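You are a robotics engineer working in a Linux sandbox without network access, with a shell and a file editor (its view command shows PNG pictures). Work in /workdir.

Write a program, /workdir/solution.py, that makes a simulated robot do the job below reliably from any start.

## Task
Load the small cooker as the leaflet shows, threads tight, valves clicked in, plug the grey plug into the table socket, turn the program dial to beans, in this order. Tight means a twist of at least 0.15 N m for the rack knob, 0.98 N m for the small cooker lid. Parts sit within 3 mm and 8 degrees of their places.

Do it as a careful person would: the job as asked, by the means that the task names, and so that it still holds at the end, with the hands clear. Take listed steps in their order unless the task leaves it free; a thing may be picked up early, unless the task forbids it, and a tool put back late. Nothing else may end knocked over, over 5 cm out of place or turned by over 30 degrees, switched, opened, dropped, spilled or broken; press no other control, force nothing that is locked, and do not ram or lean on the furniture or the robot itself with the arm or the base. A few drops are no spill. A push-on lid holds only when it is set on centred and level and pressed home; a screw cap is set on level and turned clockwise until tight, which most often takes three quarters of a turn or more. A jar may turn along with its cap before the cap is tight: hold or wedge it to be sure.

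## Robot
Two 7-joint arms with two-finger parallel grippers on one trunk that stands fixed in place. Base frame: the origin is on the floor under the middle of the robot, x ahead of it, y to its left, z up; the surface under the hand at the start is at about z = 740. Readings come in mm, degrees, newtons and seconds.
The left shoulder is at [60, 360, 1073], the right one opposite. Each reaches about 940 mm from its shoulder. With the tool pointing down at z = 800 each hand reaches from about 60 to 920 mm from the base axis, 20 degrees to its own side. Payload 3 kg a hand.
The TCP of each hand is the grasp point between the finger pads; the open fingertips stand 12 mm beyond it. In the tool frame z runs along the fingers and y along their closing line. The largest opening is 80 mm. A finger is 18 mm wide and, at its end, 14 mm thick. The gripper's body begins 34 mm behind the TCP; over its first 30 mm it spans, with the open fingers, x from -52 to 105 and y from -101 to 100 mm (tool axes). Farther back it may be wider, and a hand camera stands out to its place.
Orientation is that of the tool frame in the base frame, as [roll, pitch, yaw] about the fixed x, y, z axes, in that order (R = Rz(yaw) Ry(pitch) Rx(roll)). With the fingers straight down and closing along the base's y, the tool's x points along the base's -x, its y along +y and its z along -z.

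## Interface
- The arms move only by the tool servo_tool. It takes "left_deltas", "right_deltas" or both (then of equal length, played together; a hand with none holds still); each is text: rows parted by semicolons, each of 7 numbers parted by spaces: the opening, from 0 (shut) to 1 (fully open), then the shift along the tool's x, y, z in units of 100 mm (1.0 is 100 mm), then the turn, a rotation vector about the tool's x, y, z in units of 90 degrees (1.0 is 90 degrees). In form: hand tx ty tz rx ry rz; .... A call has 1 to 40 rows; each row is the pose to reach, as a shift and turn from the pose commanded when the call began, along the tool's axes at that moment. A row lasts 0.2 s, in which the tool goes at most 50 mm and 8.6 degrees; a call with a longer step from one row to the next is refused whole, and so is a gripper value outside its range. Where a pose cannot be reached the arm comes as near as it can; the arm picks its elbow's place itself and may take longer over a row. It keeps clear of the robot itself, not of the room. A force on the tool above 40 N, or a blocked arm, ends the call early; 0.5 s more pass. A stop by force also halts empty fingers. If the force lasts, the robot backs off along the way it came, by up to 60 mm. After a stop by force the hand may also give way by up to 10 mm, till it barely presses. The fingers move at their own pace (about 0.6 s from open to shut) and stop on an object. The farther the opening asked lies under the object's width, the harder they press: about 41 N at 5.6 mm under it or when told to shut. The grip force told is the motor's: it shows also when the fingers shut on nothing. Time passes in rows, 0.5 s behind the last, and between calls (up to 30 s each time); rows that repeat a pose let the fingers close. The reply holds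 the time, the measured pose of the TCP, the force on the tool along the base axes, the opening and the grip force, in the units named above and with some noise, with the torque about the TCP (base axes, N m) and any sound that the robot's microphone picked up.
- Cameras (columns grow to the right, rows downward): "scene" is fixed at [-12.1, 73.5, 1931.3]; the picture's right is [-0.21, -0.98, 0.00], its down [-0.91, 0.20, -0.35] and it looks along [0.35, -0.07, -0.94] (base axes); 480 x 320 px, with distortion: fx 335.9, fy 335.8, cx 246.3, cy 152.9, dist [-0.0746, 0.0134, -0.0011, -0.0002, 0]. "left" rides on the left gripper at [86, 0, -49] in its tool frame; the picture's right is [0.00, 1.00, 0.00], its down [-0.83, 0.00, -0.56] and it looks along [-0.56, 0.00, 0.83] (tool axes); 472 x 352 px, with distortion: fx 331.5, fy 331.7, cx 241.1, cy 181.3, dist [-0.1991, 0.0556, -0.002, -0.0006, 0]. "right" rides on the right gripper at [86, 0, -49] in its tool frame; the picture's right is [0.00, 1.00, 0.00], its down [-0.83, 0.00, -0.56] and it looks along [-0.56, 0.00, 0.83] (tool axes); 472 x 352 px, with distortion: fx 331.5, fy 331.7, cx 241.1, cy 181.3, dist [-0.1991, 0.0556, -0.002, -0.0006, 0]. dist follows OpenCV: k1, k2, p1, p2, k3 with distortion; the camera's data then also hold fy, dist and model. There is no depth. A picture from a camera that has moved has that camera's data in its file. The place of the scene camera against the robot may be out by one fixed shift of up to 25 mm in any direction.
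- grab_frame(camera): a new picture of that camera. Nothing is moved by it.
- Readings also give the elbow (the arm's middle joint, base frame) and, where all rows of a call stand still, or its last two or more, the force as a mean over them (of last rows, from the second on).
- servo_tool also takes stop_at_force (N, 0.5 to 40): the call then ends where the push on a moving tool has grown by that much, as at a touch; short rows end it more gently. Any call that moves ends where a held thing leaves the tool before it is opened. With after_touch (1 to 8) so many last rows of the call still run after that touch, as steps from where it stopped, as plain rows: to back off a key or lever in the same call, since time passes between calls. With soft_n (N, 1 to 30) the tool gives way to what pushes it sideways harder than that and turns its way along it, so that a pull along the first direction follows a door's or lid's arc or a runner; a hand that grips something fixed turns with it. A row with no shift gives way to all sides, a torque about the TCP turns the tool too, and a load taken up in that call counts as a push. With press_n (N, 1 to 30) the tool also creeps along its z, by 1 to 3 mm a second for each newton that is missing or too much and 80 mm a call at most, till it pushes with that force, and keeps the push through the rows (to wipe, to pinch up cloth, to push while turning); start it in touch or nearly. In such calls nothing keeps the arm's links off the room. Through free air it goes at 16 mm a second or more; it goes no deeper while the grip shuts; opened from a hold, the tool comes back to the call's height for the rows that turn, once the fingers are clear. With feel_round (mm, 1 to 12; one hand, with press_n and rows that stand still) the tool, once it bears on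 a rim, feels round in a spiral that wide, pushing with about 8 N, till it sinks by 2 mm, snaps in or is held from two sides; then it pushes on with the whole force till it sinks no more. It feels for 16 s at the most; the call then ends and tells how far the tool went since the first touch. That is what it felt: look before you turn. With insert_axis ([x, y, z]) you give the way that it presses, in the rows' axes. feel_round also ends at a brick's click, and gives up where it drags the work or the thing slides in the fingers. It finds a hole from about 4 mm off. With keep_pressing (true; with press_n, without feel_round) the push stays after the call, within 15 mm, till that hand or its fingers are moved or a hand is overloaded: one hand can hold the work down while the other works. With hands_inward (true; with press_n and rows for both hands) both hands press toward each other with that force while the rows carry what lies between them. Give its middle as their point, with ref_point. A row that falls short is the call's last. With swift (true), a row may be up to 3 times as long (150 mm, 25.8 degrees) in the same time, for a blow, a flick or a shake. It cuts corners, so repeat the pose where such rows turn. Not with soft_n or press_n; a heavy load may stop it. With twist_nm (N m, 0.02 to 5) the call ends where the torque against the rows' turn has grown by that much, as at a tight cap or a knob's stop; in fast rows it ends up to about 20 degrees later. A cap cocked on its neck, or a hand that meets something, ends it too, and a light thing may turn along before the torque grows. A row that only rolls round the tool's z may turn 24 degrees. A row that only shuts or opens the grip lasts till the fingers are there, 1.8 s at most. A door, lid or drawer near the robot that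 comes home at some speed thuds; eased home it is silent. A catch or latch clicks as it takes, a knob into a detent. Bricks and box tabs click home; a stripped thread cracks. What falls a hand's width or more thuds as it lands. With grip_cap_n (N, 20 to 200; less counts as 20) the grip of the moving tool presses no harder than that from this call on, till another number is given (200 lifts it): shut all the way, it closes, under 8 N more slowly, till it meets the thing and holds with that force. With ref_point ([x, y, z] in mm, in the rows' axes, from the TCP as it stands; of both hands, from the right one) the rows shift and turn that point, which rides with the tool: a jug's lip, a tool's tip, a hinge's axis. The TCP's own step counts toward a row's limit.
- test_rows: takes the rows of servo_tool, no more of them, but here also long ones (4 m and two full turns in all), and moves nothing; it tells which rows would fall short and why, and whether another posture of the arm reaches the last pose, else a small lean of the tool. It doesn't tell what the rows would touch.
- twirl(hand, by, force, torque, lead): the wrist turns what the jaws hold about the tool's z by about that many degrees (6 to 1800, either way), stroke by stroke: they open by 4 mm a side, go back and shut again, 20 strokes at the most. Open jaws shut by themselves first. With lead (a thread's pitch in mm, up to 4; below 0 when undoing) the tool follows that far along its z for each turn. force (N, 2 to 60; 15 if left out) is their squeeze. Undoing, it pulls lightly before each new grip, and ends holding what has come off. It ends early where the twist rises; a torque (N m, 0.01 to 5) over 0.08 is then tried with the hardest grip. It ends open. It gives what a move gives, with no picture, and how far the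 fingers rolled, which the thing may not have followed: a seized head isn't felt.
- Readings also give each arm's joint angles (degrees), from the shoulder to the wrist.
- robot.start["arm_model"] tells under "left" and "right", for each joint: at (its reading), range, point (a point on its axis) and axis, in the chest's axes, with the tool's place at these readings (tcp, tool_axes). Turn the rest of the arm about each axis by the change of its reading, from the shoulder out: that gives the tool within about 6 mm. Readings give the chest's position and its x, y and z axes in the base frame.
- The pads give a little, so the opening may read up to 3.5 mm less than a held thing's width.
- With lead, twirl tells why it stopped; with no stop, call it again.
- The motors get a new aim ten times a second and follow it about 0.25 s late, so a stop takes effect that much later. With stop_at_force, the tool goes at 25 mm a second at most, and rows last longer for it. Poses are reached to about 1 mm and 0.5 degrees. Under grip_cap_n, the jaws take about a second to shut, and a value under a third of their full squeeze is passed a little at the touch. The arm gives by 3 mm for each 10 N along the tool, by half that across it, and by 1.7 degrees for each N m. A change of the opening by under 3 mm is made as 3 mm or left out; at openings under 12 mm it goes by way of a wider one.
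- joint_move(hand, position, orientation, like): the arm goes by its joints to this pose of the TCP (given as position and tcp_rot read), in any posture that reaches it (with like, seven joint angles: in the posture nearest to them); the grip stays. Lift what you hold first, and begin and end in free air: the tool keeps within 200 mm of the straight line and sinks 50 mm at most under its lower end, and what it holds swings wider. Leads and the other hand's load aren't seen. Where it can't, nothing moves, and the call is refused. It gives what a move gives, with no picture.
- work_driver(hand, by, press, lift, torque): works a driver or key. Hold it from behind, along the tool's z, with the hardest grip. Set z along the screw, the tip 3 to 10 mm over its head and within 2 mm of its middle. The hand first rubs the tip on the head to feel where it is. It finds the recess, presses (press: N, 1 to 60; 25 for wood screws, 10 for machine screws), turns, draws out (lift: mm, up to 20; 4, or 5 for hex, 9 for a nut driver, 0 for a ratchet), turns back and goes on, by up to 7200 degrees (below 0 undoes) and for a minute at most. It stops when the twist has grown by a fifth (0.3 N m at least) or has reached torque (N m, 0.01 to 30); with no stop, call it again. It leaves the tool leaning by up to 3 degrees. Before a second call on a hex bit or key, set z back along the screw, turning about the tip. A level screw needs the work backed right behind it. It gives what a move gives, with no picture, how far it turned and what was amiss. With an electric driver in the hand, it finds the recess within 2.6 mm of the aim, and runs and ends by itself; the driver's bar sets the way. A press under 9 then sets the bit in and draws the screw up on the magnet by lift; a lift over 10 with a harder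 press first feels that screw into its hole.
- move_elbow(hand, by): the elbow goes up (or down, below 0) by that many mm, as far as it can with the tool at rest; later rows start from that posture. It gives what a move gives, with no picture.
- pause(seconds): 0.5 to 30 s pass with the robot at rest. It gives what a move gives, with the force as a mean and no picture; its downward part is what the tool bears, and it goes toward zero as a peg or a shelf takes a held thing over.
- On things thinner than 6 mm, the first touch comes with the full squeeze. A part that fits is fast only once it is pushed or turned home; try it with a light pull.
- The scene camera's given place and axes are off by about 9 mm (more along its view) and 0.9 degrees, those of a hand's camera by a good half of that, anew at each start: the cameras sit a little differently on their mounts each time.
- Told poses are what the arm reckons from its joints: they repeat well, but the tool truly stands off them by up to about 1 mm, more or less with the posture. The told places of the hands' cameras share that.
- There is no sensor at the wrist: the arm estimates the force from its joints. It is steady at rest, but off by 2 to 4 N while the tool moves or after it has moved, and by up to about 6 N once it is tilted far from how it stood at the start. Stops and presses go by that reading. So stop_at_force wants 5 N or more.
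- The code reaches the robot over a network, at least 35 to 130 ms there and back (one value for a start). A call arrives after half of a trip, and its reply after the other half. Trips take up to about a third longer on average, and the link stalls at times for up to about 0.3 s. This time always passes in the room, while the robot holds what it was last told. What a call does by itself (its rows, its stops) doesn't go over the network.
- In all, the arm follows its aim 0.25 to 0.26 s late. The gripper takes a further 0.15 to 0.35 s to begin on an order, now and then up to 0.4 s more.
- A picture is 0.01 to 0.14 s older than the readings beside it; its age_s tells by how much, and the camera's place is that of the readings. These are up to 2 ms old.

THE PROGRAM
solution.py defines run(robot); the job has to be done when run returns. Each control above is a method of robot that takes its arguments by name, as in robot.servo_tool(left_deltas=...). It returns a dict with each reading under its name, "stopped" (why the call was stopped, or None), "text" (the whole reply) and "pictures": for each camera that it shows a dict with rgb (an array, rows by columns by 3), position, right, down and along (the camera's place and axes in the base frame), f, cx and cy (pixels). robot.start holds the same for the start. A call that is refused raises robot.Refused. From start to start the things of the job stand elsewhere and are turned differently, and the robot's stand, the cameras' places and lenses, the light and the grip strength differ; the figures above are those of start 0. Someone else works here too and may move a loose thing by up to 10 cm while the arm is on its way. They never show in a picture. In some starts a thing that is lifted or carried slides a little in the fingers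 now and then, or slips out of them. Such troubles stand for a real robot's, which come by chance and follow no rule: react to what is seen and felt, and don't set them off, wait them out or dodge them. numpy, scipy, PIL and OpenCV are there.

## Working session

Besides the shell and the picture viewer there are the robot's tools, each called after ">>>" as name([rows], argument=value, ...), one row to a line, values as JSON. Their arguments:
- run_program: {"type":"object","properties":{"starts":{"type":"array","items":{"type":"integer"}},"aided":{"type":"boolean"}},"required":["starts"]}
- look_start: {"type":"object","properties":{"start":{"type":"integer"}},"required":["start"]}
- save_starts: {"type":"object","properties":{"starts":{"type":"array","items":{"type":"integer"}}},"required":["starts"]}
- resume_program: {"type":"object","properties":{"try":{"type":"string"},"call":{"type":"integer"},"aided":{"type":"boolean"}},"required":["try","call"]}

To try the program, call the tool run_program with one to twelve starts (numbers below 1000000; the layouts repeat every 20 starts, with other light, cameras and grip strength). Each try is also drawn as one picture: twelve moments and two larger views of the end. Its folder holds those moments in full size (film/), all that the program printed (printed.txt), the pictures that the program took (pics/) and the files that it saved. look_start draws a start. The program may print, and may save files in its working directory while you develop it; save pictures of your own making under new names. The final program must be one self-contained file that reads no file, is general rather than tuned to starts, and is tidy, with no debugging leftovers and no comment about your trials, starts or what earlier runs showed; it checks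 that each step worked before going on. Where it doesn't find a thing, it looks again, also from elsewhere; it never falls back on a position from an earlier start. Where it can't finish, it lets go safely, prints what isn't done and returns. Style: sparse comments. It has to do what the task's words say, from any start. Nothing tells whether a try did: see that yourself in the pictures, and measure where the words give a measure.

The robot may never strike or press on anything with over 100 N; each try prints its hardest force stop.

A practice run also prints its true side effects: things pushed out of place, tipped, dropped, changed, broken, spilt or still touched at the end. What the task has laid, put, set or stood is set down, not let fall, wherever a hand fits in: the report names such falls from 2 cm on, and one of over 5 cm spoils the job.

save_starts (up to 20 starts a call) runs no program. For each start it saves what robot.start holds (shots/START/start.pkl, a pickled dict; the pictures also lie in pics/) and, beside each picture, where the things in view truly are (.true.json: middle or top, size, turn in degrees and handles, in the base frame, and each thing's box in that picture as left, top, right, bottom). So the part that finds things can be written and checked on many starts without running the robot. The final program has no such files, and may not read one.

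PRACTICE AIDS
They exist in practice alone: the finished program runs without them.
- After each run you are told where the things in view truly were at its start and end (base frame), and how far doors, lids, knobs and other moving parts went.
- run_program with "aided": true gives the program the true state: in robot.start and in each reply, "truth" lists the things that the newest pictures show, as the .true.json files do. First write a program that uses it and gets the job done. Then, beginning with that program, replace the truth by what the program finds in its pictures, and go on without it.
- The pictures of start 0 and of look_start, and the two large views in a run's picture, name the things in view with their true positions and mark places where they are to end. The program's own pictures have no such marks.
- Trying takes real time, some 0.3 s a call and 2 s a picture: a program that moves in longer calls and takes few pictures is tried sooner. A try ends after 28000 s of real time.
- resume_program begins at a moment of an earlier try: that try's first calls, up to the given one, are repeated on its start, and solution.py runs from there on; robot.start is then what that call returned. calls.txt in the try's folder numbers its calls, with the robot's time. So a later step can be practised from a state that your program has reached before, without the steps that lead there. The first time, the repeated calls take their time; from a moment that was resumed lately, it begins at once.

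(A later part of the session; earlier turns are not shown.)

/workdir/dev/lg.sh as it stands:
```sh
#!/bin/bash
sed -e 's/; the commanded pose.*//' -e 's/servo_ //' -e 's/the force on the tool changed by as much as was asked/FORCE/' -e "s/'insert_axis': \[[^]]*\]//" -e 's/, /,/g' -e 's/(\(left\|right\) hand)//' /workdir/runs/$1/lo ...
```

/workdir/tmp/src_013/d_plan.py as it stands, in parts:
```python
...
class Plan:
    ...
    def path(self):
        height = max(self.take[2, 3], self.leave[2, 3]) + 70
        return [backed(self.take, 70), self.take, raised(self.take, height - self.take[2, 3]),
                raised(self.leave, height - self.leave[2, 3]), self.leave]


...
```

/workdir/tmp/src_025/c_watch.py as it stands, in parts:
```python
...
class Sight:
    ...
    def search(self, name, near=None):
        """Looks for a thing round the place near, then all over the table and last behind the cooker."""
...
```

>>> run_program(starts=[85,86,87,90,94,101,95,96,97,98], aided=true)

```text
start 85: the program ran to its end; ended at 973 s after 445 calls; force stops 0; side effects: none; picture: runs/025_start85/film.png
truly, at the start (base frame, mm): small inner pot middle [752.0, 249.0, 810.0], turned -88.0 degrees; pan rack middle [537.0, 251.0, 796.0], turned -6.0 degrees; bean pan middle [681.0, 486.0, 761.0], turned 138.0 degrees; rice pan middle [409.0, 499.0, 761.0], turned -52.0 degrees; drip cup middle [382.0, 110.0, 761.0], turned 23.0 degrees; rice spoon middle [569.0, -526.0, 747.0], turned -82.0 degrees; rack knob middle [459.0, 124.0, 751.0], turned 70.0 degrees; small cooker lid middle [492.0, -335.0, 786.0], turned -79.0 degrees; steam valve middle [474.0, 44.0, 752.0], turned -30.0 degrees; grey plug middle [735.0, -444.0, 752.0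], turned -90.0 degrees; table socket middle [842.0, -444.0, 787.0], turned -90.0 degrees; program dial middle [513.0, -24.0, 827.0], turned to 0.0 degrees (shut 0.0, open 210.0); small cooker cord middle [727.0, -274.0, 748.0]; small cooker middle [638.0, -26.0, 832.0], turned -90.0 degrees; pin block middle [420.0, -59.0, 748.0], turned -90.0 degrees
truly, at the end (base frame, mm): rice spoon middle [575.0, 94.0, 910.0], turned 29.0 degrees; small cooker lid middle [640.0, -24.0, 972.0], turned -90.0 degrees; steam valve middle [696.0, -60.0, 986.0], turned 84.0 degrees; grey plug middle [820.0, -444.0, 787.0], turned -90.0 degrees; table socket middle [842.0, -444.0, 787.0], turned -90.0 degrees; program dial middle [513.0, -24.0, 827.0], turned to 210.0 degrees (shut 0.0, open 210.0); small cooker middle [638.0, -26.0, 832.0], turned -90.0 degrees; pin block middle [420.0, -59.0, 748.0], turned -90.0 degrees
truly, parts that move: program dial turns from 0 (shut) to 210 (open) degrees: 0 at the start, 0 to 210 on the way, 210 at the end
retry float valve the float valve was not found

start 86: the program ran to its end; ended at 1066 s after 486 calls; force stops 0; side effects: none; picture: runs/025_start86/film.png
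truly, at the start (base frame, mm): small inner pot middle [603.0, 246.0, 810.0], turned -90.0 degrees; pan rack middle [377.0, 213.0, 796.0], turned -4.0 degrees; bean pan middle [582.0, 457.0, 761.0], turned 175.0 degrees; rice pan middle [372.0, 460.0, 761.0], turned -108.0 degrees; drip cup middle [379.0, -167.0, 761.0], turned 123.0 degrees; rice spoon middle [476.0, -558.0, 747.0], turned -103.0 degrees; rack knob middle [360.0, 23.0, 751.0], turned 33.0 degrees; small cooker lid middle [391.0, -345.0, 786.0], turned 91.0 degrees; steam valve middle [299.0, 101.0, 752.0], turned 109.0 degrees; float valve middle [389.0, -49.0, 747.0], turned 168.0 degrees; grey plug middle [635.0, -444.0, 752.0], turned -90.0 degrees; table socket middle [742.0, -444.0, 787.0], turned -90.0 degrees; program dial middle [413.0, -24.0, 827.0], turned to 0.0 degrees (shut 0.0, open 210.0); small cooker middle [538.0, -26.0, 832.0], turned -90.0 degrees; small cooker cord middle [627.0, -274.0, 748.0]; leaflet middle [828.0, -24.0, 1033.0], turned -90.0 degrees
truly, at the end (base frame, mm): rice spoon middle [480.0, 93.0, 910.0], turned 28.0 degrees; small cooker lid middle [541.0, -25.0, 972.0], turned -90.0 degrees; grey plug middle [720.0, -444.0, 787.0], turned -90.0 degrees; table socket middle [742.0, -444.0, 787.0], turned -90.0 degrees; program dial middle [414.0, -23.0, 827.0], turned to 210.0 degrees (shut 0.0, open 210.0); small cooker middle [539.0, -27.0, 832.0], turned -91.0 degrees; pin block middle [320.0, -59.0, 748.0], turned -90.0 degrees
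truly, parts that move: program dial turns from 0 (shut) to 210 (open) degrees: 0 at the start, 0 to 210 on the way, 210 at the end
retry lid the lid slipped in the hand

start 87: the program ran to its end; ended at 1431 s after 713 calls; force stops 0; side effects: none; picture: runs/025_start87/film.png
truly, at the start (base frame, mm): small inner pot middle [698.0, 252.0, 810.0], turned -94.0 degrees; pan rack middle [493.0, 270.0, 796.0], turned -81.0 degrees; bean pan middle [625.0, 500.0, 761.0], turned -16.0 degrees; rice pan middle [427.0, 470.0, 761.0], turned -90.0 degrees; drip cup middle [428.0, -15.0, 761.0], turned 1.0 degrees; rice spoon middle [448.0, -548.0, 747.0], turned -79.0 degrees; rack knob middle [362.0, 114.0, 751.0], turned -123.0 degrees; small cooker lid middle [445.0, -339.0, 786.0], turned -54.0 degrees; steam valve middle [317.0, 35.0, 752.0], turned 22.0 degrees; grey plug middle [685.0, -444.0, 752.0], turned -90.0 degrees; table socket middle [792.0, -444.0, 787.0], turned -90.0 degrees; program dial middle [463.0, -24.0, 827.0], turned to 0.0 degrees (shut 0.0, open 210.0); small cooker cord middle [677.0, -274.0, 748.0]; small cooker middle [588.0, -26.0, 832.0], turned -90.0 degrees; leaflet middle [878.0, -24.0, 1033.0], turned -90.0 degrees; pin block middle [370.0, -59.0, 748.0], turned -90.0 degrees
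truly, at the end (base frame, mm): drip cup middle [653.0, -140.0, 876.0], turned -152.0 degrees; rice spoon middle [526.0, 94.0, 910.0], turned 28.0 degrees; small cooker lid middle [590.0, -24.0, 972.0], turned -89.0 degrees; grey plug middle [770.0, -444.0, 787.0], turned -90.0 degrees; table socket middle [792.0, -444.0, 787.0], turned -90.0 degrees; program dial middle [463.0, -25.0, 827.0], turned to 210.0 degrees (shut 0.0, open 210.0); small cooker middle [588.0, -26.0, 832.0], turned -90.0 degrees; pin block middle [370.0, -59.0, 748.0], turned -90.0 degrees
truly, parts that move: program dial turns from 0 (shut) to 210 (open) degrees: 0 at the start, 0 to 210 on the way, 210 at the end
retry rack the rack slipped in the hand
retry rack the rack slipped in the hand
retry bean pan the bean pan slipped in the hand
retry drip cup the drip cup slipped in the hand
retry spoon the spoon does not go in

start 90: the program ran to its end; ended at 1076 s after 498 calls; force stops 0; side effects: none; picture: runs/025_start90/film.png
truly, at the start (base frame, mm): small inner pot middle [701.0, 231.0, 810.0], turned -89.0 degrees; pan rack middle [395.0, 171.0, 796.0], turned -106.0 degrees; bean pan middle [656.0, 464.0, 761.0], turned -124.0 degrees; rice pan middle [420.0, 387.0, 761.0], turned -4.0 degrees; drip cup middle [421.0, -60.0, 761.0], turned 172.0 degrees; rice spoon middle [478.0, -604.0, 747.0], turned -86.0 degrees; rack knob middle [407.0, -204.0, 751.0], turned 127.0 degrees; small cooker lid middle [447.0, -385.0, 786.0], turned 6.0 degrees; steam valve middle [418.0, 3.0, 752.0], turned 47.0 degrees; float valve middle [510.0, 139.0, 747.0], turned -178.0 degrees; grey plug middle [685.0, -494.0, 752.0], turned -90.0 degrees; table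 socket middle [792.0, -494.0, 787.0], turned -90.0 degrees; program dial middle [463.0, -74.0, 827.0], turned to 0.0 degrees (shut 0.0, open 210.0); small cooker middle [588.0, -76.0, 832.0], turned -90.0 degrees; pin block middle [370.0, -109.0, 748.0], turned -90.0 degrees; leaflet middle [878.0, -74.0, 1033.0], turned -90.0 degrees
truly, at the end (base frame, mm): rice spoon middle [529.0, 43.0, 910.0], turned 28.0 degrees; small cooker lid middle [590.0, -74.0, 972.0], turned -90.0 degrees; steam valve middle [646.0, -110.0, 986.0], turned -90.0 degrees; grey plug middle [770.0, -494.0, 787.0], turned -90.0 degrees; table socket middle [792.0, -494.0, 787.0], turned -90.0 degrees; program dial middle [463.0, -74.0, 827.0], turned to 210.0 degrees (shut 0.0, open 210.0); small cooker middle [588.0, -76.0, 832.0], turned -90.0 degrees; pin block middle [370.0, -109.0, 748.0], turned -90.0 degrees
truly, parts that move: program dial turns from 0 (shut) to 210 (open) degrees: 0 at the start, 0 to 210 on the way, 210 at the end
retry rice pan the rice pan slipped in the hand
retry float valve the float valve slipped in the hand
retry float valve the float valve slipped in the hand

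start 94: the program ran to its end; ended at 1080 s after 487 calls; force stops 0; side effects: none; picture: runs/025_start94/film.png
truly, at the start (base frame, mm): small inner pot middle [572.0, 186.0, 810.0], turned -93.0 degrees; pan rack middle [278.0, 114.0, 796.0], turned 87.0 degrees; bean pan middle [488.0, 425.0, 761.0], turned 101.0 degrees; rice pan middle [280.0, 431.0, 761.0], turned -170.0 degrees; drip cup middle [371.0, -254.0, 761.0], turned 0.0 degrees; rice spoon middle [397.0, -581.0, 747.0], turned -87.0 degrees; rack knob middle [317.0, -18.0, 751.0], turned 146.0 degrees; small cooker lid middle [365.0, -410.0, 786.0], turned -90.0 degrees; steam valve middle [252.0, 225.0, 752.0], turned 68.0 degrees; grey plug middle [585.0, -494.0, 752.0], turned -90.0 degrees; table socket middle [691.0, -494.0, 787.0], turned -90.0 degrees; program dial middle [363.0, -74.0, 827.0], turned to 0.0 degrees (shut 0.0, open 210.0); leaflet middle [778.0, -74.0, 1033.0], turned -90.0 degrees; small cooker cord middle [576.0, -324.0, 748.0]; small cooker middle [488.0, -76.0, 832.0], turned -90.0 degrees
truly, at the end (base frame, mm): drip cup middle [553.0, -190.0, 876.0], turned -152.0 degrees; rice spoon middle [427.0, 44.0, 910.0], turned 28.0 degrees; small cooker lid middle [490.0, -74.0, 972.0], turned -90.0 degrees; steam valve middle [546.0, -110.0, 986.0], turned 74.0 degrees; grey plug middle [670.0, -494.0, 787.0], turned -90.0 degrees; table socket middle [691.0, -494.0, 787.0], turned -90.0 degrees; program dial middle [363.0, -74.0, 827.0], turned to 210.0 degrees (shut 0.0, open 210.0); small cooker middle [488.0, -76.0, 832.0], turned -90.0 degrees
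truly, parts that move: program dial turns from 0 (shut) to 210 (open) degrees: 0 at the start, 0 to 210 on the way, 210 at the end
retry drip cup the drip cup slipped in the hand

start 101: the program ran to its end; ended at 962 s after 412 calls; force stops 0; side effects: none; picture: runs/025_start101/film.png
truly, at the start (base frame, mm): small inner pot middle [620.0, 240.0, 810.0], turned -93.0 degrees; pan rack middle [376.0, 206.0, 796.0], turned -96.0 degrees; bean pan middle [642.0, 493.0, 761.0], turned 139.0 degrees; rice pan middle [372.0, 478.0, 761.0], turned 114.0 degrees; drip cup middle [351.0, 31.0, 761.0], turned -80.0 degrees; rice spoon middle [470.0, -537.0, 747.0], turned -58.0 degrees; rack knob middle [278.0, 325.0, 751.0], turned 29.0 degrees; small cooker lid middle [401.0, -304.0, 786.0], turned -1.0 degrees; steam valve middle [383.0, -38.0, 752.0], turned -153.0 degrees; grey plug middle [635.0, -444.0, 752.0], turned -90.0 degrees; table socket middle [742.0, -444.0, 787.0], turned -90.0 degrees; program dial middle [413.0, -24.0, 827.0], turned to 0.0 degrees (shut 0.0, open 210.0); leaflet middle [828.0, -24.0, 1033.0], turned -90.0 degrees; small cooker cord middle [627.0, -274.0, 748.0]; small cooker middle [538.0, -26.0, 832.0], turned -90.0 degrees
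truly, at the end (base frame, mm): drip cup middle [603.0, -142.0, 876.0], turned 28.0 degrees; rice spoon middle [476.0, 94.0, 910.0], turned 28.0 degrees; small cooker lid middle [540.0, -24.0, 972.0], turned -89.0 degrees; steam valve middle [596.0, -59.0, 986.0], turned -160.0 degrees; grey plug middle [720.0, -444.0, 787.0], turned -90.0 degrees; table socket middle [742.0, -444.0, 787.0], turned -90.0 degrees; program dial middle [413.0, -24.0, 827.0], turned to 210.0 degrees (shut 0.0, open 210.0); small cooker middle [538.0, -26.0, 832.0], turned -90.0 degrees
truly, parts that move: program dial turns from 0 (shut) to 210 (open) degrees: 0 at the start, 0 to 210 on the way, 210 at the end

start 95: the program ran to its end; ended at 920 s after 388 calls; force stops 0; side effects: none; picture: runs/025_start95/film.png
truly, at the start (base frame, mm): small inner pot middle [636.0, 247.0, 810.0], turned -93.0 degrees; pan rack middle [385.0, 225.0, 796.0], turned -88.0 degrees; bean pan middle [615.0, 494.0, 761.0], turned -50.0 degrees; rice pan middle [377.0, 424.0, 761.0], turned -87.0 degrees; drip cup middle [306.0, 43.0, 761.0], turned -169.0 degrees; rice spoon middle [340.0, -536.0, 747.0], turned -87.0 degrees; rack knob middle [258.0, 376.0, 751.0], turned -5.0 degrees; small cooker lid middle [395.0, -339.0, 786.0], turned -54.0 degrees; steam valve middle [263.0, 265.0, 752.0], turned 87.0 degrees; float valve middle [314.0, -130.0, 747.0], turned -133.0 degrees; grey plug middle [635.0, -444.0, 752.0], turned -90.0 degrees; table socket middle [742.0, -444.0, 787.0], turned -90.0 degrees; program dial middle [413.0, -24.0, 827.0], turned to 0.0 degrees (shut 0.0, open 210.0); leaflet middle [828.0, -24.0, 1033.0], turned -90.0 degrees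; small cooker middle [538.0, -26.0, 832.0], turned -90.0 degrees; small cooker cord middle [627.0, -274.0, 748.0]
truly, at the end (base frame, mm): rice spoon middle [476.0, 94.0, 910.0], turned 28.0 degrees; small cooker lid middle [540.0, -24.0, 972.0], turned -89.0 degrees; grey plug middle [720.0, -444.0, 787.0], turned -90.0 degrees; table socket middle [742.0, -444.0, 787.0], turned -90.0 degrees; program dial middle [413.0, -24.0, 827.0], turned to 210.0 degrees (shut 0.0, open 210.0); small cooker middle [538.0, -26.0, 832.0], turned -90.0 degrees; pin block middle [320.0, -59.0, 748.0], turned -90.0 degrees
truly, parts that move: program dial turns from 0 (shut) to 210 (open) degrees: 0 at the start, 0 to 210 on the way, 210 at the end

start 96: the program ran to its end; ended at 699 s after 491 calls; force stops 0; side effects: none; picture: runs/025_start96/film.png
truly, at the start (base frame, mm): small inner pot middle [685.0, 215.0, 810.0], turned -95.0 degrees; pan rack middle [371.0, 28.0, 796.0], turned 9.0 degrees; bean pan middle [702.0, 454.0, 761.0], turned 95.0 degrees; rice pan middle [422.0, 369.0, 761.0], turned 11.0 degrees; drip cup middle [333.0, -240.0, 761.0], turned 108.0 degrees; rice spoon middle [482.0, -657.0, 747.0], turned -87.0 degrees; rack knob middle [427.0, 201.0, 751.0], turned -38.0 degrees; small cooker lid middle [437.0, -426.0, 786.0], turned -13.0 degrees; steam valve middle [433.0, 144.0, 752.0], turned 80.0 degrees; grey plug middle [685.0, -544.0, 752.0], turned -90.0 degrees; table socket middle [792.0, -544.0, 787.0], turned -90.0 degrees; program dial middle [463.0, -124.0, 827.0], turned to 0.0 degrees (shut 0.0, open 210.0); small cooker cord middle [677.0, -374.0, 748.0]; small cooker middle [588.0,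 -126.0, 832.0], turned -90.0 degrees; leaflet middle [878.0, -124.0, 1033.0], turned -90.0 degrees; pin block middle [370.0, -159.0, 748.0], turned -90.0 degrees
truly, at the end (base frame, mm): small inner pot middle [589.0, -124.0, 870.0], turned -99.0 degrees; pan rack middle [590.0, -119.0, 859.0], turned 31.0 degrees; bean pan middle [590.0, -120.0, 840.0], turned 100.0 degrees; rice pan middle [422.0, 369.0, 761.0], turned 11.0 degrees; drip cup middle [333.0, -240.0, 761.0], turned 108.0 degrees; rice spoon middle [482.0, -657.0, 747.0], turned -87.0 degrees; rack knob middle [427.0, 201.0, 751.0], turned -38.0 degrees; small cooker lid middle [437.0, -426.0, 786.0], turned -13.0 degrees; steam valve middle [433.0, 144.0, 752.0], turned 80.0 degrees; grey plug middle [685.0, -544.0, 752.0], turned -90.0 degrees; table socket middle [792.0, -544.0, 787.0], turned -90.0 degrees; program dial middle [463.0, -124.0, 827.0], turned to 0.0 degrees (shut 0.0, open 210.0); leaflet middle [878.0, -124.0, 1033.0], turned -90.0 degrees; small cooker middle [588.0, -126.0, 832.0], turned -90.0 degrees; small cooker cord middle [677.0, -374.0, 748.0]; thumb nut middle [375.0, 705.0, 749.0], turned 90.0 degrees
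truly, parts that move: program dial turns from 0 (shut) to 210 (open) degrees: 0 at the start, 0 to 0 on the way, 0 at the end
retry rack the rack slipped in the hand
retry bean pan the bean pan slipped in the hand
retry bean pan the bean pan was not found
retry bean pan the bean pan was not found
retry bean pan the bean pan was not found
retry bean pan the bean pan was not found
Stopped, as the bean pan was not found. Not done: bean pan, rice pan, knob, centring, lid, steam valve, float valve, drip cup, spoon, plug, dial.

start 97: the program ran to its end; ended at 1073 s after 491 calls; force stops 0; side effects: none; picture: runs/025_start97/film.png
truly, at the start (base frame, mm): small inner pot middle [625.0, 302.0, 810.0], turned -102.0 degrees; pan rack middle [334.0, 276.0, 796.0], turned -86.0 degrees; bean pan middle [581.0, 541.0, 761.0], turned 165.0 degrees; rice pan middle [339.0, 501.0, 761.0], turned 116.0 degrees; drip cup middle [302.0, -82.0, 761.0], turned 30.0 degrees; rice spoon middle [438.0, -494.0, 747.0], turned -77.0 degrees; rack knob middle [259.0, 123.0, 751.0], turned 149.0 degrees; small cooker lid middle [395.0, -289.0, 786.0], turned -54.0 degrees; steam valve middle [345.0, 107.0, 752.0], turned -54.0 degrees; grey plug middle [635.0, -394.0, 752.0], turned -90.0 degrees; table socket middle [742.0, -394.0, 787.0], turned -90.0 degrees; program dial middle [413.0, 26.0, 827.0], turned to 0.0 degrees (shut 0.0, open 210.0); leaflet middle [828.0, 26.0, 1033.0], turned -90.0 degrees; small cooker cord middle [627.0, -224.0, 748.0]; small cooker middle [538.0, 24.0, 832.0], turned -90.0 degrees
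truly, at the end (base frame, mm): drip cup middle [602.0, -93.0, 876.0], turned -152.0 degrees; rice spoon middle [477.0, 143.0, 910.0], turned 27.0 degrees; small cooker lid middle [540.0, 25.0, 972.0], turned -90.0 degrees; steam valve middle [596.0, -11.0, 986.0], turned -53.0 degrees; grey plug middle [720.0, -394.0, 787.0], turned -90.0 degrees; table socket middle [742.0, -394.0, 787.0], turned -90.0 degrees; program dial middle [413.0, 26.0, 827.0], turned to 210.0 degrees (shut 0.0, open 210.0); small cooker middle [538.0, 23.0, 832.0], turned -91.0 degrees
truly, parts that move: program dial turns from 0 (shut) to 210 (open) degrees: 0 at the start, 0 to 210 on the way, 210 at the end
retry drip cup the drip cup does not go in

start 98: the program ran to its end; ended at 970 s after 461 calls; force stops 0; side effects: none; picture: runs/025_start98/film.png
truly, at the start (base frame, mm): small inner pot middle [646.0, 239.0, 810.0], turned -85.0 degrees; pan rack middle [398.0, 301.0, 796.0], turned 103.0 degrees; bean pan middle [650.0, 476.0, 761.0], turned -21.0 degrees; rice pan middle [419.0, 504.0, 761.0], turned -168.0 degrees; drip cup middle [430.0, 170.0, 761.0], turned 113.0 degrees; rice spoon middle [515.0, -553.0, 747.0], turned -108.0 degrees; rack knob middle [337.0, -132.0, 751.0], turned 153.0 degrees; small cooker lid middle [395.0, -339.0, 786.0], turned -54.0 degrees; grey plug middle [635.0, -444.0, 752.0], turned -90.0 degrees; table socket middle [742.0, -444.0, 787.0], turned -90.0 degrees; program dial middle [413.0, -24.0, 827.0], turned to 0.0 degrees (shut 0.0, open 210.0); leaflet middle [828.0, -24.0, 1033.0], turned -90.0 degrees; small cooker middle [538.0, -26.0, 832.0], turned -90.0 degrees; small cooker cord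 middle [627.0, -274.0, 748.0]
truly, at the end (base frame, mm): drip cup middle [603.0, -141.0, 876.0], turned -152.0 degrees; rice spoon middle [479.0, 94.0, 910.0], turned 28.0 degrees; small cooker lid middle [540.0, -24.0, 972.0], turned -90.0 degrees; steam valve middle [596.0, -60.0, 986.0], turned 171.0 degrees; grey plug middle [720.0, -444.0, 787.0], turned -90.0 degrees; table socket middle [742.0, -444.0, 787.0], turned -90.0 degrees; program dial middle [413.0, -24.0, 827.0], turned to 210.0 degrees (shut 0.0, open 210.0); small cooker middle [538.0, -26.0, 832.0], turned -90.0 degrees
truly, parts that move: program dial turns from 0 (shut) to 210 (open) degrees: 0 at the start, 0 to 210 on the way, 210 at the end
retry rice pan the rice pan slipped in the hand
```

```bash
cd /workdir; dev/lg.sh 025_start96 230 | awk '/STEP rack/{p=1} p' | head -90
```

```text
STEP rack real 397 cpu 67
PLAN rack right 9.7 [370.9  27.5 845. ] [ 589.6 -125.2  908. ] 0
#84 t155 l  p[401.6,601.2,1148.4] r[-179.8,-0.3,-145.1] F[-1.5,-1.0,1.5] M[0.07,-0.21,0.03] gap 79.9 q[-7,-28,-24,133,-11,74,10] 
#85 t156 l  p[400.7,599.2,1149.2] r[179.7,-0.1,-145.1] F[-2.4,-1.3,0.8] M[0.07,-0.28,-0.01] gap 79.9 q[-7,-28,-24,133,-12,74,10] 
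#87 t162 r  p[371.9,27.9,966.4] r[179.9,0.1,-70.9] F[0.6,-0.4,0.2] M[-0.08,-0.01,-0.01] gap 49.9 q[34,0,18,136,0,45,-58] 
#88 t163 r  p[370.5,27.4,965.2] r[179.9,0.1,-70.5] F[0.8,0.2,0.4] M[0.08,-0.03,0.0] gap 49.9 q[34,0,18,136,0,44,-58] 
   look 089_rack r
   REFIT rack True rate 0.74 share 0.97 moved [0.3 0.4 0. ] at [371.2  27.9 740. ] err [ 0.2 -0.1  0. ] yaw 9.5/9 tilt 0.0/0
#90 t164 r  p[371.7,27.7,876.9] r[179.9,0.1,-70.5] F[1.0,-0.5,1.1] M[-0.23,0.11,-0.17] gap 49.9 q[34,11,17,138,-6,32,-54] 
#91 t167 r {'stop_at_force': 9} p[371.4,28.0,845.4] r[-180.0,0.1,-70.5] F[0.9,0.1,1.4] M[-0.21,0.1,-0.19] gap 49.9 q[35,16,16,138,-9,27,-52] 
#92 t169 r {'grip_cap_n': 200} p[370.9,27.7,845.4] r[-179.7,-0.4,-70.6] F[1.5,-0.2,1.2] M[-0.18,0.02,0.08] gap 11.0 q[35,16,15,138,-10,27,-51] 
#93 t171 r  p[371.1,28.1,904.8] r[-179.8,-0.4,-70.5] F[0.3,0.0,-0.5] M[-0.15,-0.02,-0.04] gap 11.0 q[34,7,18,138,-4,36,-55] 
#95 t174 r  p[590.1,-127.2,1082.2] r[-179.9,-0.3,-46.2] F[0.0,-0.3,0.3] M[-0.18,-0.23,-0.05] gap 4.8 q[21,5,3,111,-1,64,-110] 
FAILURE the rack slipped in the hand
#96 t176 r  p[589.9,-126.9,1082.2] r[-179.9,-0.3,-46.2] F[-0.1,-0.3,0.3] M[-0.19,-0.24,-0.04] gap 4.8 q[21,5,3,111,0,64,-110] 
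#98 t179 r  p[369.6,28.2,906.7] r[-179.7,-0.4,-70.6] F[-1.3,-0.7,-0.4] M[-0.13,-0.2,-0.1] gap 4.8 q[32,7,19,138,-5,36,-54] 
#99 t182 r {'stop_at_force': 20} p[371.5,28.5,859.9] r[-179.7,-0.4,-70.6] F[0.0,-0.8,0.6] M[-0.12,0.12,-0.21] gap 4.8 q[33,14,18,138,-9,29,-51] 
#100 t184 r {'stop_at_force': 7} p[371.5,27.2,856.2] r[-179.7,-0.4,-70.6] F[-0.4,-0.6,-0.8] M[-0.02,0.04,-0.2] gap 4.8 q[33,14,18,138,-10,29,-51] stopped in row 3 : FORCE
#101 t185 r  p[370.8,27.0,858.1] r[-179.7,-0.4,-70.6] F[0.6,-0.6,-0.8] M[0.11,0.16,-0.02] gap 4.8 q[33,14,18,138,-10,29,-51] 
#102 t186 r  p[370.8,27.0,858.1] r[-179.7,-0.4,-70.6] F[0.5,-0.7,0.8] M[-0.01,0.18,-0.02] gap 19.0 q[33,14,18,138,-10,29,-51] 
#103 t188 r  p[370.0,27.3,977.8] r[-179.7,-0.4,-70.6] F[0.8,0.2,0.9] M[-0.31,0.03,-0.38] gap 19.0 q[31,-2,21,135,0,46,-58] 
   look 104_rack r
   REFIT rack True rate 0.73 share 0.95 moved [-0.6 -3.6  0. ] at [370.8  24.3 740. ] err [-0.2 -0.7 -0. ] yaw 8.1/8 tilt 0.3/0
#106 t191 r  p[636.1,-211.9,1140.1] r[179.7,-13.8,-62.0] F[0.4,0.0,-0.3] M[-0.37,-0.01,-0.19] gap 79.9 q[15,5,4,104,-15,70,-94] 
   look 107_rack r
#109 t197 r  p[534.2,-45.7,1137.9] r[179.9,-13.9,142.8] F[0.6,-0.2,-0.5] M[0.0,0.02,-0.2] gap 79.9 q[26,5,4,102,13,79,64] 
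   look 110_rack r
   REFIT cooker True rate 0.60 share 0.85 moved [ 0.3 -0.9  0. ] at [ 590.1 -125.5  740. ] err [ 0.1 -1.5  0. ] yaw 0.1/0 tilt 0.0/0
PLAN rack right 9.7 [370.3  24.2 845. ] [ 590.  -126.1  908. ] 0
#112 t203 r  p[369.7,23.8,964.6] r[-179.4,0.1,-72.0] F[0.7,-0.9,1.2] M[-0.09,-0.16,-0.18] gap 49.9 q[35,-1,16,137,0,43,-57] 
   look 113_rack r
   REFIT rack True rate 0.74 share 0.97 moved [0.1 0.1 0. ] at [370.9  24.4 740. ] err [-0.1 -0.6 -0. ] yaw 8.1/8 tilt 0.3/0
#114 t205 r  p[370.3,24.0,877.1] r[-179.8,0.0,-71.6] F[-0.9,0.2,0.9] M[-0.15,-0.24,-0.11] gap 49.9 q[35,10,15,139,-5,31,-53] 
#115 t208 r {'stop_at_force': 9} p[370.2,23.9,844.9] r[-179.8,0.0,-71.6] F[0.5,-0.1,1.1] M[-0.01,-0.18,-0.07] gap 49.9 q[39,15,11,139,-7,27,-52] 
#116 t210 r {'grip_cap_n': 200} p[370.4,23.9,845.0] r[-179.9,0.0,-72.1] F[0.9,0.2,1.4] M[0.03,-0.05,-0.08] gap 11.0 q[39,15,11,139,-7,27,-52] 
#117 t212 r  p[370.3,23.6,904.7] r[-179.9,0.0,-72.1] F[-0.2,-0.6,-1.2] M[-0.05,0.0,-0.26] gap 11.0 q[38,6,13,139,-3,35,-55] 
#119 t215 r  p[590.3,-125.3,1084.1] r[179.9,-0.1,-45.7] F[0.7,-0.5,-1.1] M[-0.18,-0.12,-0.19] gap 11.0 q[25,5,-1,110,0,65,-110] 
#120 t216 r  p[590.1,-125.5,1083.1] r[179.9,-0.1,-45.8] F[0.8,-0.2,-0.8] M[-0.09,-0.1,-0.12] gap 11.0 q[25,5,-1,110,0,65,-110] 
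#121 t217 r  p[590.4,-127.1,1057.5] r[-179.6,0.2,-45.8] F[1.1,-0.7,0.1] M[-0.08,0.1,-0.06] gap 11.0 q[25,6,-1,113,0,60,-111] 
#122 t224 r {'stop_at_force': 8} p[590.8,-127.7,912.8] r[-179.6,0.2,-45.8] F[0.3,-0.5,1.4] M[-0.08,-0.11,-0.26] gap 11.0 q[24,17,0,121,0,42,-111] stopped in row 33 : FORCE
#123 t226 r  p[590.0,-127.7,912.7] r[-179.6,0.2,-45.8] F[0.2,-1.2,1.3] M[-0.07,-0.02,-0.27] gap 41.0 q[24,17,0,121,0,42,-111] 
#124 t227 r  p[589.3,-128.4,1032.5] r[-179.6,0.2,-45.8] F[1.1,-0.8,0.0] M[-0.05,0.16,-0.11] gap 41.0 q[23,7,1,116,0,57,-111] 
#126 t230 r  p[568.4,-85.9,1126.7] r[-179.9,-34.3,-60.3] F[-0.3,-0.7,1.4] M[0.02,0.15,-0.05] gap 79.9 q[33,6,6,106,-35,77,-70] 
#127 t231 r  p[568.5,-88.0,1125.8] r[179.8,-33.8,-59.7] F[0.7,0.0,2.2] M[0.08,0.14,-0.22] gap 79.9 q[32,5,6,106,-35,77,-71] 
   look 128_rack r
   REFIT pot True rate 0.86 share 1.00 moved [-0.2  0.8  0. ] at [ 589.7 -125.9  800. ] err [-0.3 -0.9 -0. ] yaw -0.1/-99 tilt 0.0/0
   REFIT rack True rate 0.61 share 1.00 moved [-0.5 -1.5  0. ] at [ 589.5 -127.7  803. ] err [-0.5 -0.7  0. ] yaw 32.8/34 tilt 0.0/0
   GAUGE True pot [-0.4 -0.9] true [ 0. -1.] rack [-0.6 -2.7] true [ 0. -3.]
STEP bean pan real 463 cpu 70
PLAN bean pan left 11.4 [702.6 452.5 785.5] [ 589.4 -128.3  908.5] 0
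#130 t237 r  p[398.7,-599.8,1150.9] r[179.8,0.1,144.8] F[0.1,-1.2,0.3] M[-0.08,0.0,-0.14] gap 79.9 q[-8,-28,-23,133,-11,74,10] 
#131 t238 r  p[400.1,-600.1,1149.7] r[-179.8,-0.2,144.9] F[-0.1,-0.9,-0.1] M[-0.15,0.16,-0.13] gap 79.9 q[-8,-28,-23,133,-11,74,10] 
#133 t242 l  p[702.0,452.5,905.7] r[179.9,-0.2,134.9] F[-1.2,-1.7,0.2] M[0.01,-0.05,0.1] gap 55.0 q[5,29,-14,104,9,48,-59] 
   look 134_bean l
   REFIT bean pan True rate 0.85 share 0.94 moved [-0.2 -0.3  0. ] at [702.5 452.2 740. ] err [ 0.5 -1.8  0. ] yaw -0.0/95 tilt 0.0/0
#135 t243 l  p[702.8,452.3,816.9] r[-179.7,0.1,135.0] F[0.4,-0.8,0.7] M[-0.02,0.09,0.12] gap 55.0 q[2,38,-11,104,12,39,-60] 
#136 t246 l {'stop_at_force': 9} p[702.8,451.7,786.2] r[179.8,0.0,135.0] F[-2.3,-0.7,1.2] M[0.01,-0.27,0.17] gap 55.0 q[3,42,-12,103,13,36,-61] 
#137 t248 l {'grip_cap_n': 200} p[702.8,451.8,786.2] r[179.9,0.0,134.8] F[-2.0,-1.0,1.3] M[0.21,-0.31,0.12] gap 25.0 q[3,42,-12,103,13,36,-62] 
#138 t250 l  p[702.5,451.6,845.9] r[179.8,0.0,134.9] F[-2.2,-0.9,-4.0] M[0.08,-0.24,0.04] gap 24.7 q[4,35,-13,104,11,42,-60] 
#140 t255 l  p[590.7,-129.4,1019.6] r[180.0,0.3,135.1] F[-0.8,-0.7,0.9] M[-0.01,-0.04,0.1] gap 0.0 q[41,34,2,77,-1,68,-2] stopped in row 21 : the held thing left the tool
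FAILURE the bean pan slipped in the hand
#141 t256 l  p[590.7,-129.2,1019.5] r[180.0,0.2,135.1] F[-1.3,-0.2,1.3] M[-0.05,-0.12,0.05] gap 0.0 q[41,34,2,77,-1,68,-2] 
#142 t258 l  p[590.7,-129.2,1019.5] r[180.0,0.2,135.1] F[-1.3,-0.2,1.3] M[-0.04,-0.13,0.05] gap 59.8 q[41,34,2,77,-1,68,-2] 
#143 t259 l  p[590.5,-128.7,1080.1] r[180.0,0.2,135.1] F[-1.1,-0.8,0.8] M[-0.01,-0.12,-0.04] gap 59.8 q[41,33,2,71,-1,76,-2] 
#145 t264 l  p[400.2,599.5,1148.4] r[-179.8,0.0,-145.0] F[-0.7,-0.2,-0.7] M[-0.16,-0.03,0.09] gap 59.8 q[2,-31,-32,133,-16,75,14] 
#146 t264 l  p[400.0,600.4,1150.5] r[-179.9,0.0,-145.1] F[-0.9,-1.2,-0.8] M[-0.05,-0.07,0.05] gap 59.8 q[2,-31,-32,133,-16,75,14] 
#148 t269 r  p[625.6,-252.3,1132.1] r[-180.0,-4.0,-86.9] F[0.2,-1.4,0.3] M[0.11,0.02,-0.05] gap 79.9 q[23,3,-11,106,-4,72,-80] 
   look 149_bean r
#151 t274 r  p[534.2,-47.6,1138.2] r[-180.0,-14.0,143.3] F[0.4,-2.3,1.4] M[0.04,0.07,-0.38] gap 79.9 q[33,5,-4,102,13,79,62] 
   look 152_bean r
   REFIT cooker True rate 0.58 share 0.87 moved [-0.3  0.3  0. ] at [ 589.8 -125.2  740. ] err [-0.2 -1.2  0. ] yaw 0.1/0 tilt 0.0/0
SEARCH bean pan [ 590.4 -128.9  998. ]
#154 t276 r  p[580.7,-123.5,1074.4] r[180.0,-24.3,149.7] F[-1.0,-0.8,-0.6] M[-0.07,-0.08,-0.36] gap 79.9 q[29,14,-12,99,20,85,42] 
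   look 155_bean r
#157 t278 r  p[519.2,-124.1,1189.4] r[180.0,-24.2,149.7] F[0.9,-1.3,-1.4] M[-0.07,0.22,-0.37] gap 79.9 q[30,1,-10,99,19,96,49] 
#158 t281 joint_ r  p[519.8,13.8,1189.6] r[179.9,1.0,89.7] F[0.5,-0.7,0.7] M[-0.03,0.18,-0.19] gap 79.9 q[109,33,-90,92,32,89,108] 
#160 t283 r  p[590.7,13.5,1040.2] r[-179.8,1.2,90.4] F[-0.5,-0.2,0.7] M[0.01,-0.19,-0.11] gap 79.9 q[91,43,-73,94,41,76,100] 
   look 161_bean r
   LOCATE bean pan 0.00 
#163 t288 r  p[478.7,-96.6,1185.3] r[179.9,-28.9,-140.2] F[0.8,-0.5,0.1] M[-0.03,0.13,-0.27] gap 79.9 q[86,15,-60,89,5,112,-15] 
   look 164_bean r
#166 t291 r  p[481.0,-144.5,1195.3] r[179.7,-4.0,170.3] F[-0.1,-0.2,-0.3] M[-0.11,-0.01,-0.17] gap 79.9 q[83,-23,-48,115,-14,84,49] 
   look 167_bean r
#169 t294 r  p[483.1,-445.5,1200.0] r[-179.8,-1.0,-170.1] F[0.0,-0.1,0.8] M[-0.25,0.06,-0.22] gap 79.9 q[68,-51,-53,120,-38,96,14] 
   look 170_bean r
#172 t296 r  p[484.2,-459.0,1181.5] r[-179.8,-34.2,179.9] F[-0.3,-1.0,0.7] M[-0.09,0.02,-0.33] gap 79.9 q[89,-28,-83,99,-22,120,11] 
   look 173_bean r
   LOCATE bean pan 0.00 
#175 t299 r  p[399.7,-600.7,1149.9] r[179.7,0.1,145.0] F[0.0,-0.4,1.7] M[-0.15,0.05,-0.18] gap 79.9 q[38,-53,-54,130,-40,89,35] 
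#177 t303 l  p[480.4,96.1,1183.6] r[-179.9,-29.1,140.1] F[-3.0,-2.4,-0.8] M[0.18,-0.26,-0.11] gap 79.7 q[34,8,0,89,-3,112,-7] 
```

```bash
cd /workdir && for s in 85 86 87 90 94 101 95 97 98; do echo "== $s"; grep -a -E "GAUGE|SPOON|STUDY|PLUCK|PROPPED|FAILURE|TAKE FAILED|DIAL|SEARCH" runs/025_start$s/log.txt | cut -c1-150 | grep -a -v -E "GAUGE True (bean|rice|pot [^a-z]*true [^a-z]*$)" | awk '/DIAL/{d=$0; next} {print} END{print d}'; done
```

```text
== 85
   GAUGE True pot [0.3 1.3] true [0. 2.] rack [0.6 0.8] true [1. 1.]
   GAUGE True pot [0.3 1.3] true [1. 2.] rice pan [0.4 1.7] true [0. 2.]
   GAUGE True knob [-0.3 -0.3] true [0. 0.] pot [0.4 1.4] true [1. 2.]
   GAUGE True knob [-0.2 -0.2] true [0. 0.] pot [0.5 1.4] true [1. 2.]
   GAUGE True knob [-0.2  0.8] true [0. 1.] pot [0.5 1. ] true [0. 1.]
SEARCH float valve [695.5  16.5 984.3]
FAILURE the float valve was not found
   SPOON True lean 0.2 [-0.  -0.4 84.2] true [-0.7 -0.8 85.4] 0
   DIAL 90.7 rate 0.77 210.0
== 86
   GAUGE True pot [-0.2  0.4] true [0. 1.] rack [-1.5 -0.6] true [-1.  0.]
TAKE FAILED
   GAUGE True pot [ 0.3 -0.1] true [1. 0.] rice pan [-1.2  0.3] true [-1.  1.]
   GAUGE True knob [-0.6 -0.2] true [0. 0.] pot [ 1.8 -0.4] true [2. 0.]
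   GAUGE True knob [-0.6 -0.1] true [0. 0.] pot [ 1.8 -0.4] true [2. 0.]
   GAUGE True knob [ 1.7 -1. ] true [ 2. -1.] pot [ 0.6 -0.3] true [1. 0.]
   GAUGE True knob [-0.4  1. ] true [0. 1.] pot [ 0.5 -0.4] true [1. 0.]
FAILURE the lid slipped in the hand
SEARCH lid [ 391.3 -345.4  839.1]
STUDY lid True mid [ 391.8 -345.   785.4] lean 0 axis 0 true [391.0, -346.0, 786.0] 89.0 0
TAKE FAILED
   SPOON True lean 1.6 [ 1.6 -1.1 84.1] true [ 0.6 -0.8 85.4] 2
   DIAL 90.9 rate 0.76 210.0
== 87
FAILURE the rack slipped in the hand
SEARCH rack [ 501.2  243.6 1082.2]
STUDY rack True mid [494.8 268.1 802.6] lean 0 axis 0 true [495.0, 269.0, 796.0] -81.0 0
FAILURE the rack slipped in the hand
SEARCH rack [494.3 268.2 855.9]
STUDY rack True mid [495.3 268.7 802.6] lean 0 axis 0 true [495.0, 270.0, 796.0] -81.0 0
   GAUGE True pot [1.  0.7] true [0. 1.] rack [2.  0.9] true [1. 1.]
FAILURE the bean pan slipped in the hand
SEARCH bean pan [625.6 497.9 818.4]
STUDY bean pan True mid [626.9 498.4 764.7] lean 0 axis 0 true [627.0, 499.0, 761.0] -15.0 0
   GAUGE True pot [1.3 0.6] true [1. 1.] rice pan [3.1 1.7] true [2. 2.]
   GAUGE True knob [3.4 0.1] true [2. 0.] pot [1.8 0.2] true [1. 0.]
   GAUGE True knob [ 2.5 -0. ] true [2. 0.] pot [ 1.1 -0.1] true [1. 0.]
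   GAUGE True knob [ 2.2 -1.6] true [ 2. -2.] pot [ 1.8 -0.6] true [ 1. -1.]
   GAUGE True knob [-0.3 -1.1] true [-1. -1.] pot [ 2.  -1.1] true [ 1. -1.]
PLUCK drip cup
FAILURE the drip cup slipped in the hand
SEARCH drip cup [383.5 -15.6 914. ]
STUDY drip cup True mid [371.1  76.5 751.8] lean 90 axis 113 true [370.0, 77.0, 752.0] -67.0 90
SEARCH drip cup [ 520.  -300.5  760.2]
STUDY drip cup True mid [ 522.  -301.3  759.8] lean 90 axis 46 true [521.0, -301.0, 760.0] -135.0 90
TAKE FAILED
SEARCH drip cup [ 505.7 -285.4  759.7]
   PROPPED 0.74 lean 90
STUDY drip cup True mid [ 506.1 -285.6  759.8] lean 90 axis 136 true [506.0, -286.0, 760.0] -44.0 90
SEARCH drip cup [520.1 269.6 761. ]
STUDY drip cup True mid [518.7 268.9 761.5] lean 0 axis 0 true [519.0, 270.0, 761.0] 44.0 0
FAILURE the spoon does not go in
   SPOON True lean -0.2 [ 0.2 -0.8 84.1] true [ 1.   0.3 85.4] 0
   DIAL 91.3 rate 0.75 210.0
== 90
   GAUGE True pot [0.2 0.9] true [0. 1.] rack [0.4 0.7] true [0. 1.]
FAILURE the rice pan slipped in the hand
SEARCH rice pan [420.7 387.6 823.8]
STUDY rice pan True mid [419.1 390.2 764.7] lean 0 axis 0 true [418.0, 390.0, 761.0] 2.0 0
   GAUGE True pot [0.5 0.8] true [0. 1.] rice pan [2.6 1.1] true [2. 1.]
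   GAUGE True knob [0.9 0.5] true [1. 1.] pot [-0.2  0.6] true [0. 1.]
   GAUGE True knob [0.8 0.8] true [1. 1.] pot [-0.2  0.6] true [0. 1.]
FAILURE the float valve slipped in the hand
SEARCH float valve [510.3 139.2 805.7]
   PROPPED 0.73 lean 91
STUDY float valve True mid [475.7 144.9 746.5] lean 90 axis -20 true [475.0, 145.0, 747.0] -114.0 91
FAILURE the float valve slipped in the hand
SEARCH float valve [477.  145.2 796.7]
   PROPPED 0.74 lean 94
STUDY float valve True mid [469.2 148.4 746.5] lean 90 axis -19 true [468.0, 149.0, 747.0] -112.0 91
   SPOON True lean -0.3 [-1.6 -0.6 84.8] true [-1.4 -0.3 85.4] 0
   DIAL 90.8 rate 0.78 210.0
== 94
   GAUGE True pot [-0.2  1.6] true [0. 2.] rack [-1.1  0.2] true [-1.  1.]
   GAUGE True pot [-0.1  1.4] true [0. 2.] rice pan [-1.7  0.2] true [-2.  1.]
TAKE FAILED
   GAUGE True knob [-1.6  0.6] true [-1.  1.] pot [1.1 2.4] true [2. 3.]
   GAUGE True knob [-1.3  0.8] true [-1.  1.] pot [1.3 2.6] true [2. 3.]
   GAUGE True knob [-0.3 -1.1] true [ 0. -1.] pot [-0.4 -0.8] true [0. 0.]
FAILURE the drip cup slipped in the hand
SEARCH drip cup [ 370.6 -256.1  911.5]
STUDY drip cup True mid [ 389.7 -321.5  751.8] lean 90 axis -104 true [391.0, -321.0, 752.0] -14.0 90
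SEARCH drip cup [ 429.4 -360.   762.8]
STUDY drip cup True mid [ 429.6 -360.4  761.5] lean 0 axis 0 true [430.0, -360.0, 761.0] -90.0 0
   SPOON True lean -0.0 [ 0.7 -0.2 84.4] true [ 0.5 -0.4 85.4] 0
   DIAL 90.4 rate 0.77 210.0
== 101
   GAUGE True pot [-0.1  0.2] true [0. 0.] rack [0.1 0.2] true [0. 1.]
   GAUGE True pot [ 0.  -0.1] true [0. 0.] rice pan [ 0.1 -0.6] true [0. 0.]
TAKE FAILED
   GAUGE True knob [-0.  -1.2] true [ 0. -1.] pot [-0.4 -0.3] true [0. 0.]
   GAUGE True knob [-0.1 -1. ] true [ 0. -1.] pot [-0.3 -0.3] true [0. 0.]
PLUCK steam valve
SEARCH steam valve [429.9 240.4 753.6]
   PROPPED 0.66 lean 1
STUDY steam valve True mid [430.1 240.8 752.1] lean 0 axis 0 true [431.0, 241.0, 752.0] -168.0 0
   SPOON True lean 0.1 [ 0.2 -0.8 84.1] true [-0.3 -1.5 85.4] 0
   DIAL 90.7 rate 0.79 210.0
== 95
   GAUGE True pot [ 1.  -0.1] true [1. 0.] rack [ 0.4 -0. ] true [1. 0.]
   GAUGE True pot [ 1.2 -0.3] true [1. 0.] rice pan [ 0.1 -1. ] true [ 0. -1.]
   GAUGE True knob [ 0.2 -0.2] true [0. 0.] pot [ 1.2 -0.3] true [1. 0.]
   GAUGE True knob [ 0.1 -0.2] true [0. 0.] pot [ 1.2 -0.3] true [1. 0.]
TAKE FAILED
   SPOON True lean -0.9 [-0.  -0.5 84.3] true [ 0.4  0.1 85.4] 0
   DIAL 90.5 rate 0.76 210.0
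== 97
TAKE FAILED
   GAUGE True pot [0.6 0.7] true [0. 1.] rack [1.5 1.5] true [1. 2.]
   GAUGE True pot [1.  0.4] true [0. 1.] rice pan [1.8 0.8] true [1. 1.]
   GAUGE True knob [2.1 1.6] true [2. 2.] pot [0.2 1.6] true [0. 2.]
   GAUGE True knob [2.2 1.7] true [2. 2.] pot [0.2 1.7] true [0. 2.]
   GAUGE True knob [0.7 1.9] true [0. 2.] pot [-0.1  0.8] true [0. 1.]
   GAUGE True knob [ 0.8 -0.3] true [1. 0.] pot [1.  1.3] true [1. 2.]
FAILURE the drip cup does not go in
SEARCH drip cup [302.9 -80.6 762.9]
STUDY drip cup True mid [307.5 -87.6 761.5] lean 0 axis 0 true [307.0, -88.0, 761.0] 26.0 0
   SPOON True lean -0.1 [-0.4 -0.1 84.7] true [-1.1  0.5 85.4] 0
   DIAL 91.9 rate 0.75 210.0
== 98
TAKE FAILED
   GAUGE True pot [0.6 0.6] true [1. 1.] rack [0.8 0.3] true [1. 0.]
FAILURE the rice pan slipped in the hand
SEARCH rice pan [ 423.6  491.2 1044.8]
STUDY rice pan True mid [418.3 504.7 764.7] lean 0 axis 0 true [417.0, 503.0, 761.0] -168.0 0
   GAUGE True pot [0.7 0.4] true [1. 0.] rice pan [1.6 1.7] true [2. 2.]
   GAUGE True knob [0.4 1. ] true [1. 1.] pot [0.6 0.5] true [1. 0.]
   GAUGE True knob [0.3 0.9] true [1. 1.] pot [0.7 0.4] true [1. 0.]
TAKE FAILED
   SPOON True lean -0.1 [-1.1 -0.7 84.6] true [-1.9 -0.4 85.4] 0
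   DIAL 90.7 rate 0.78 210.0
```

```bash
cd /workdir && cat > dev/t45.py <<'E'
import re, sys, glob, os, numpy as np
n = 0; tot = 0
for pat in sys.argv[1:]:
  for d in sorted(glob.glob('/workdir/runs/%s_start*' % pat)):
    if not os.path.exists(d + '/log.txt'): continue
    take = None; n += 1; lifts = 0; out = []; inj = False; C = None
    for l in open(d + '/log.txt'):
        if l.startswith('    cooker'): C = [float(v) for v in re.search(r'at \[([^\]]*)\]', l).group(1).split()][:2]
        if l.startswith('STEP'): step = l.split(' real')[0][5:]
        if l.startswith('DROP'): inj = True
        if l.startswith('PLAN'): what = l.split(' left')[0].split(' right')[0][5:]; inj = False
        m = re.search(r' t(\d+) .* p\[([^\]]*)\]', l)
        if not m: continue
        p = np.array([float(v) for v in m.group(2).split(',')]); t = int(m.group(1))
        if "'grip_cap_n'" in l and step not in ('dial', 'centring'): take = p; t0 = t; lifts += 1; tot += 1
        if 'left the tool' in l and not inj: print(d[-11:], '%-11s' % what, '#%2d' % lifts, 'dt %2d' % (t - t0), 'up %3.0f' % (p - take)[2], 'across %3.0f' % np.hypot(*(p - take)[:2]), 'r %3.0f' % (np.hypot(*(p[:2] - C)) if C else -1), re.search(r'row \d+', l).group(0))
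print(n, tot)
E
python dev/t45.py '01?' '02?'
```

```text
Traceback (most recent call last):
  File "/workdir/dev/t45.py", line 15, in <module>
    if "'grip_cap_n'" in l and step not in ('dial', 'centring'): take = p; t0 = t; lifts += 1; tot += 1
                               ^^^^
NameError: name 'step' is not defined
```

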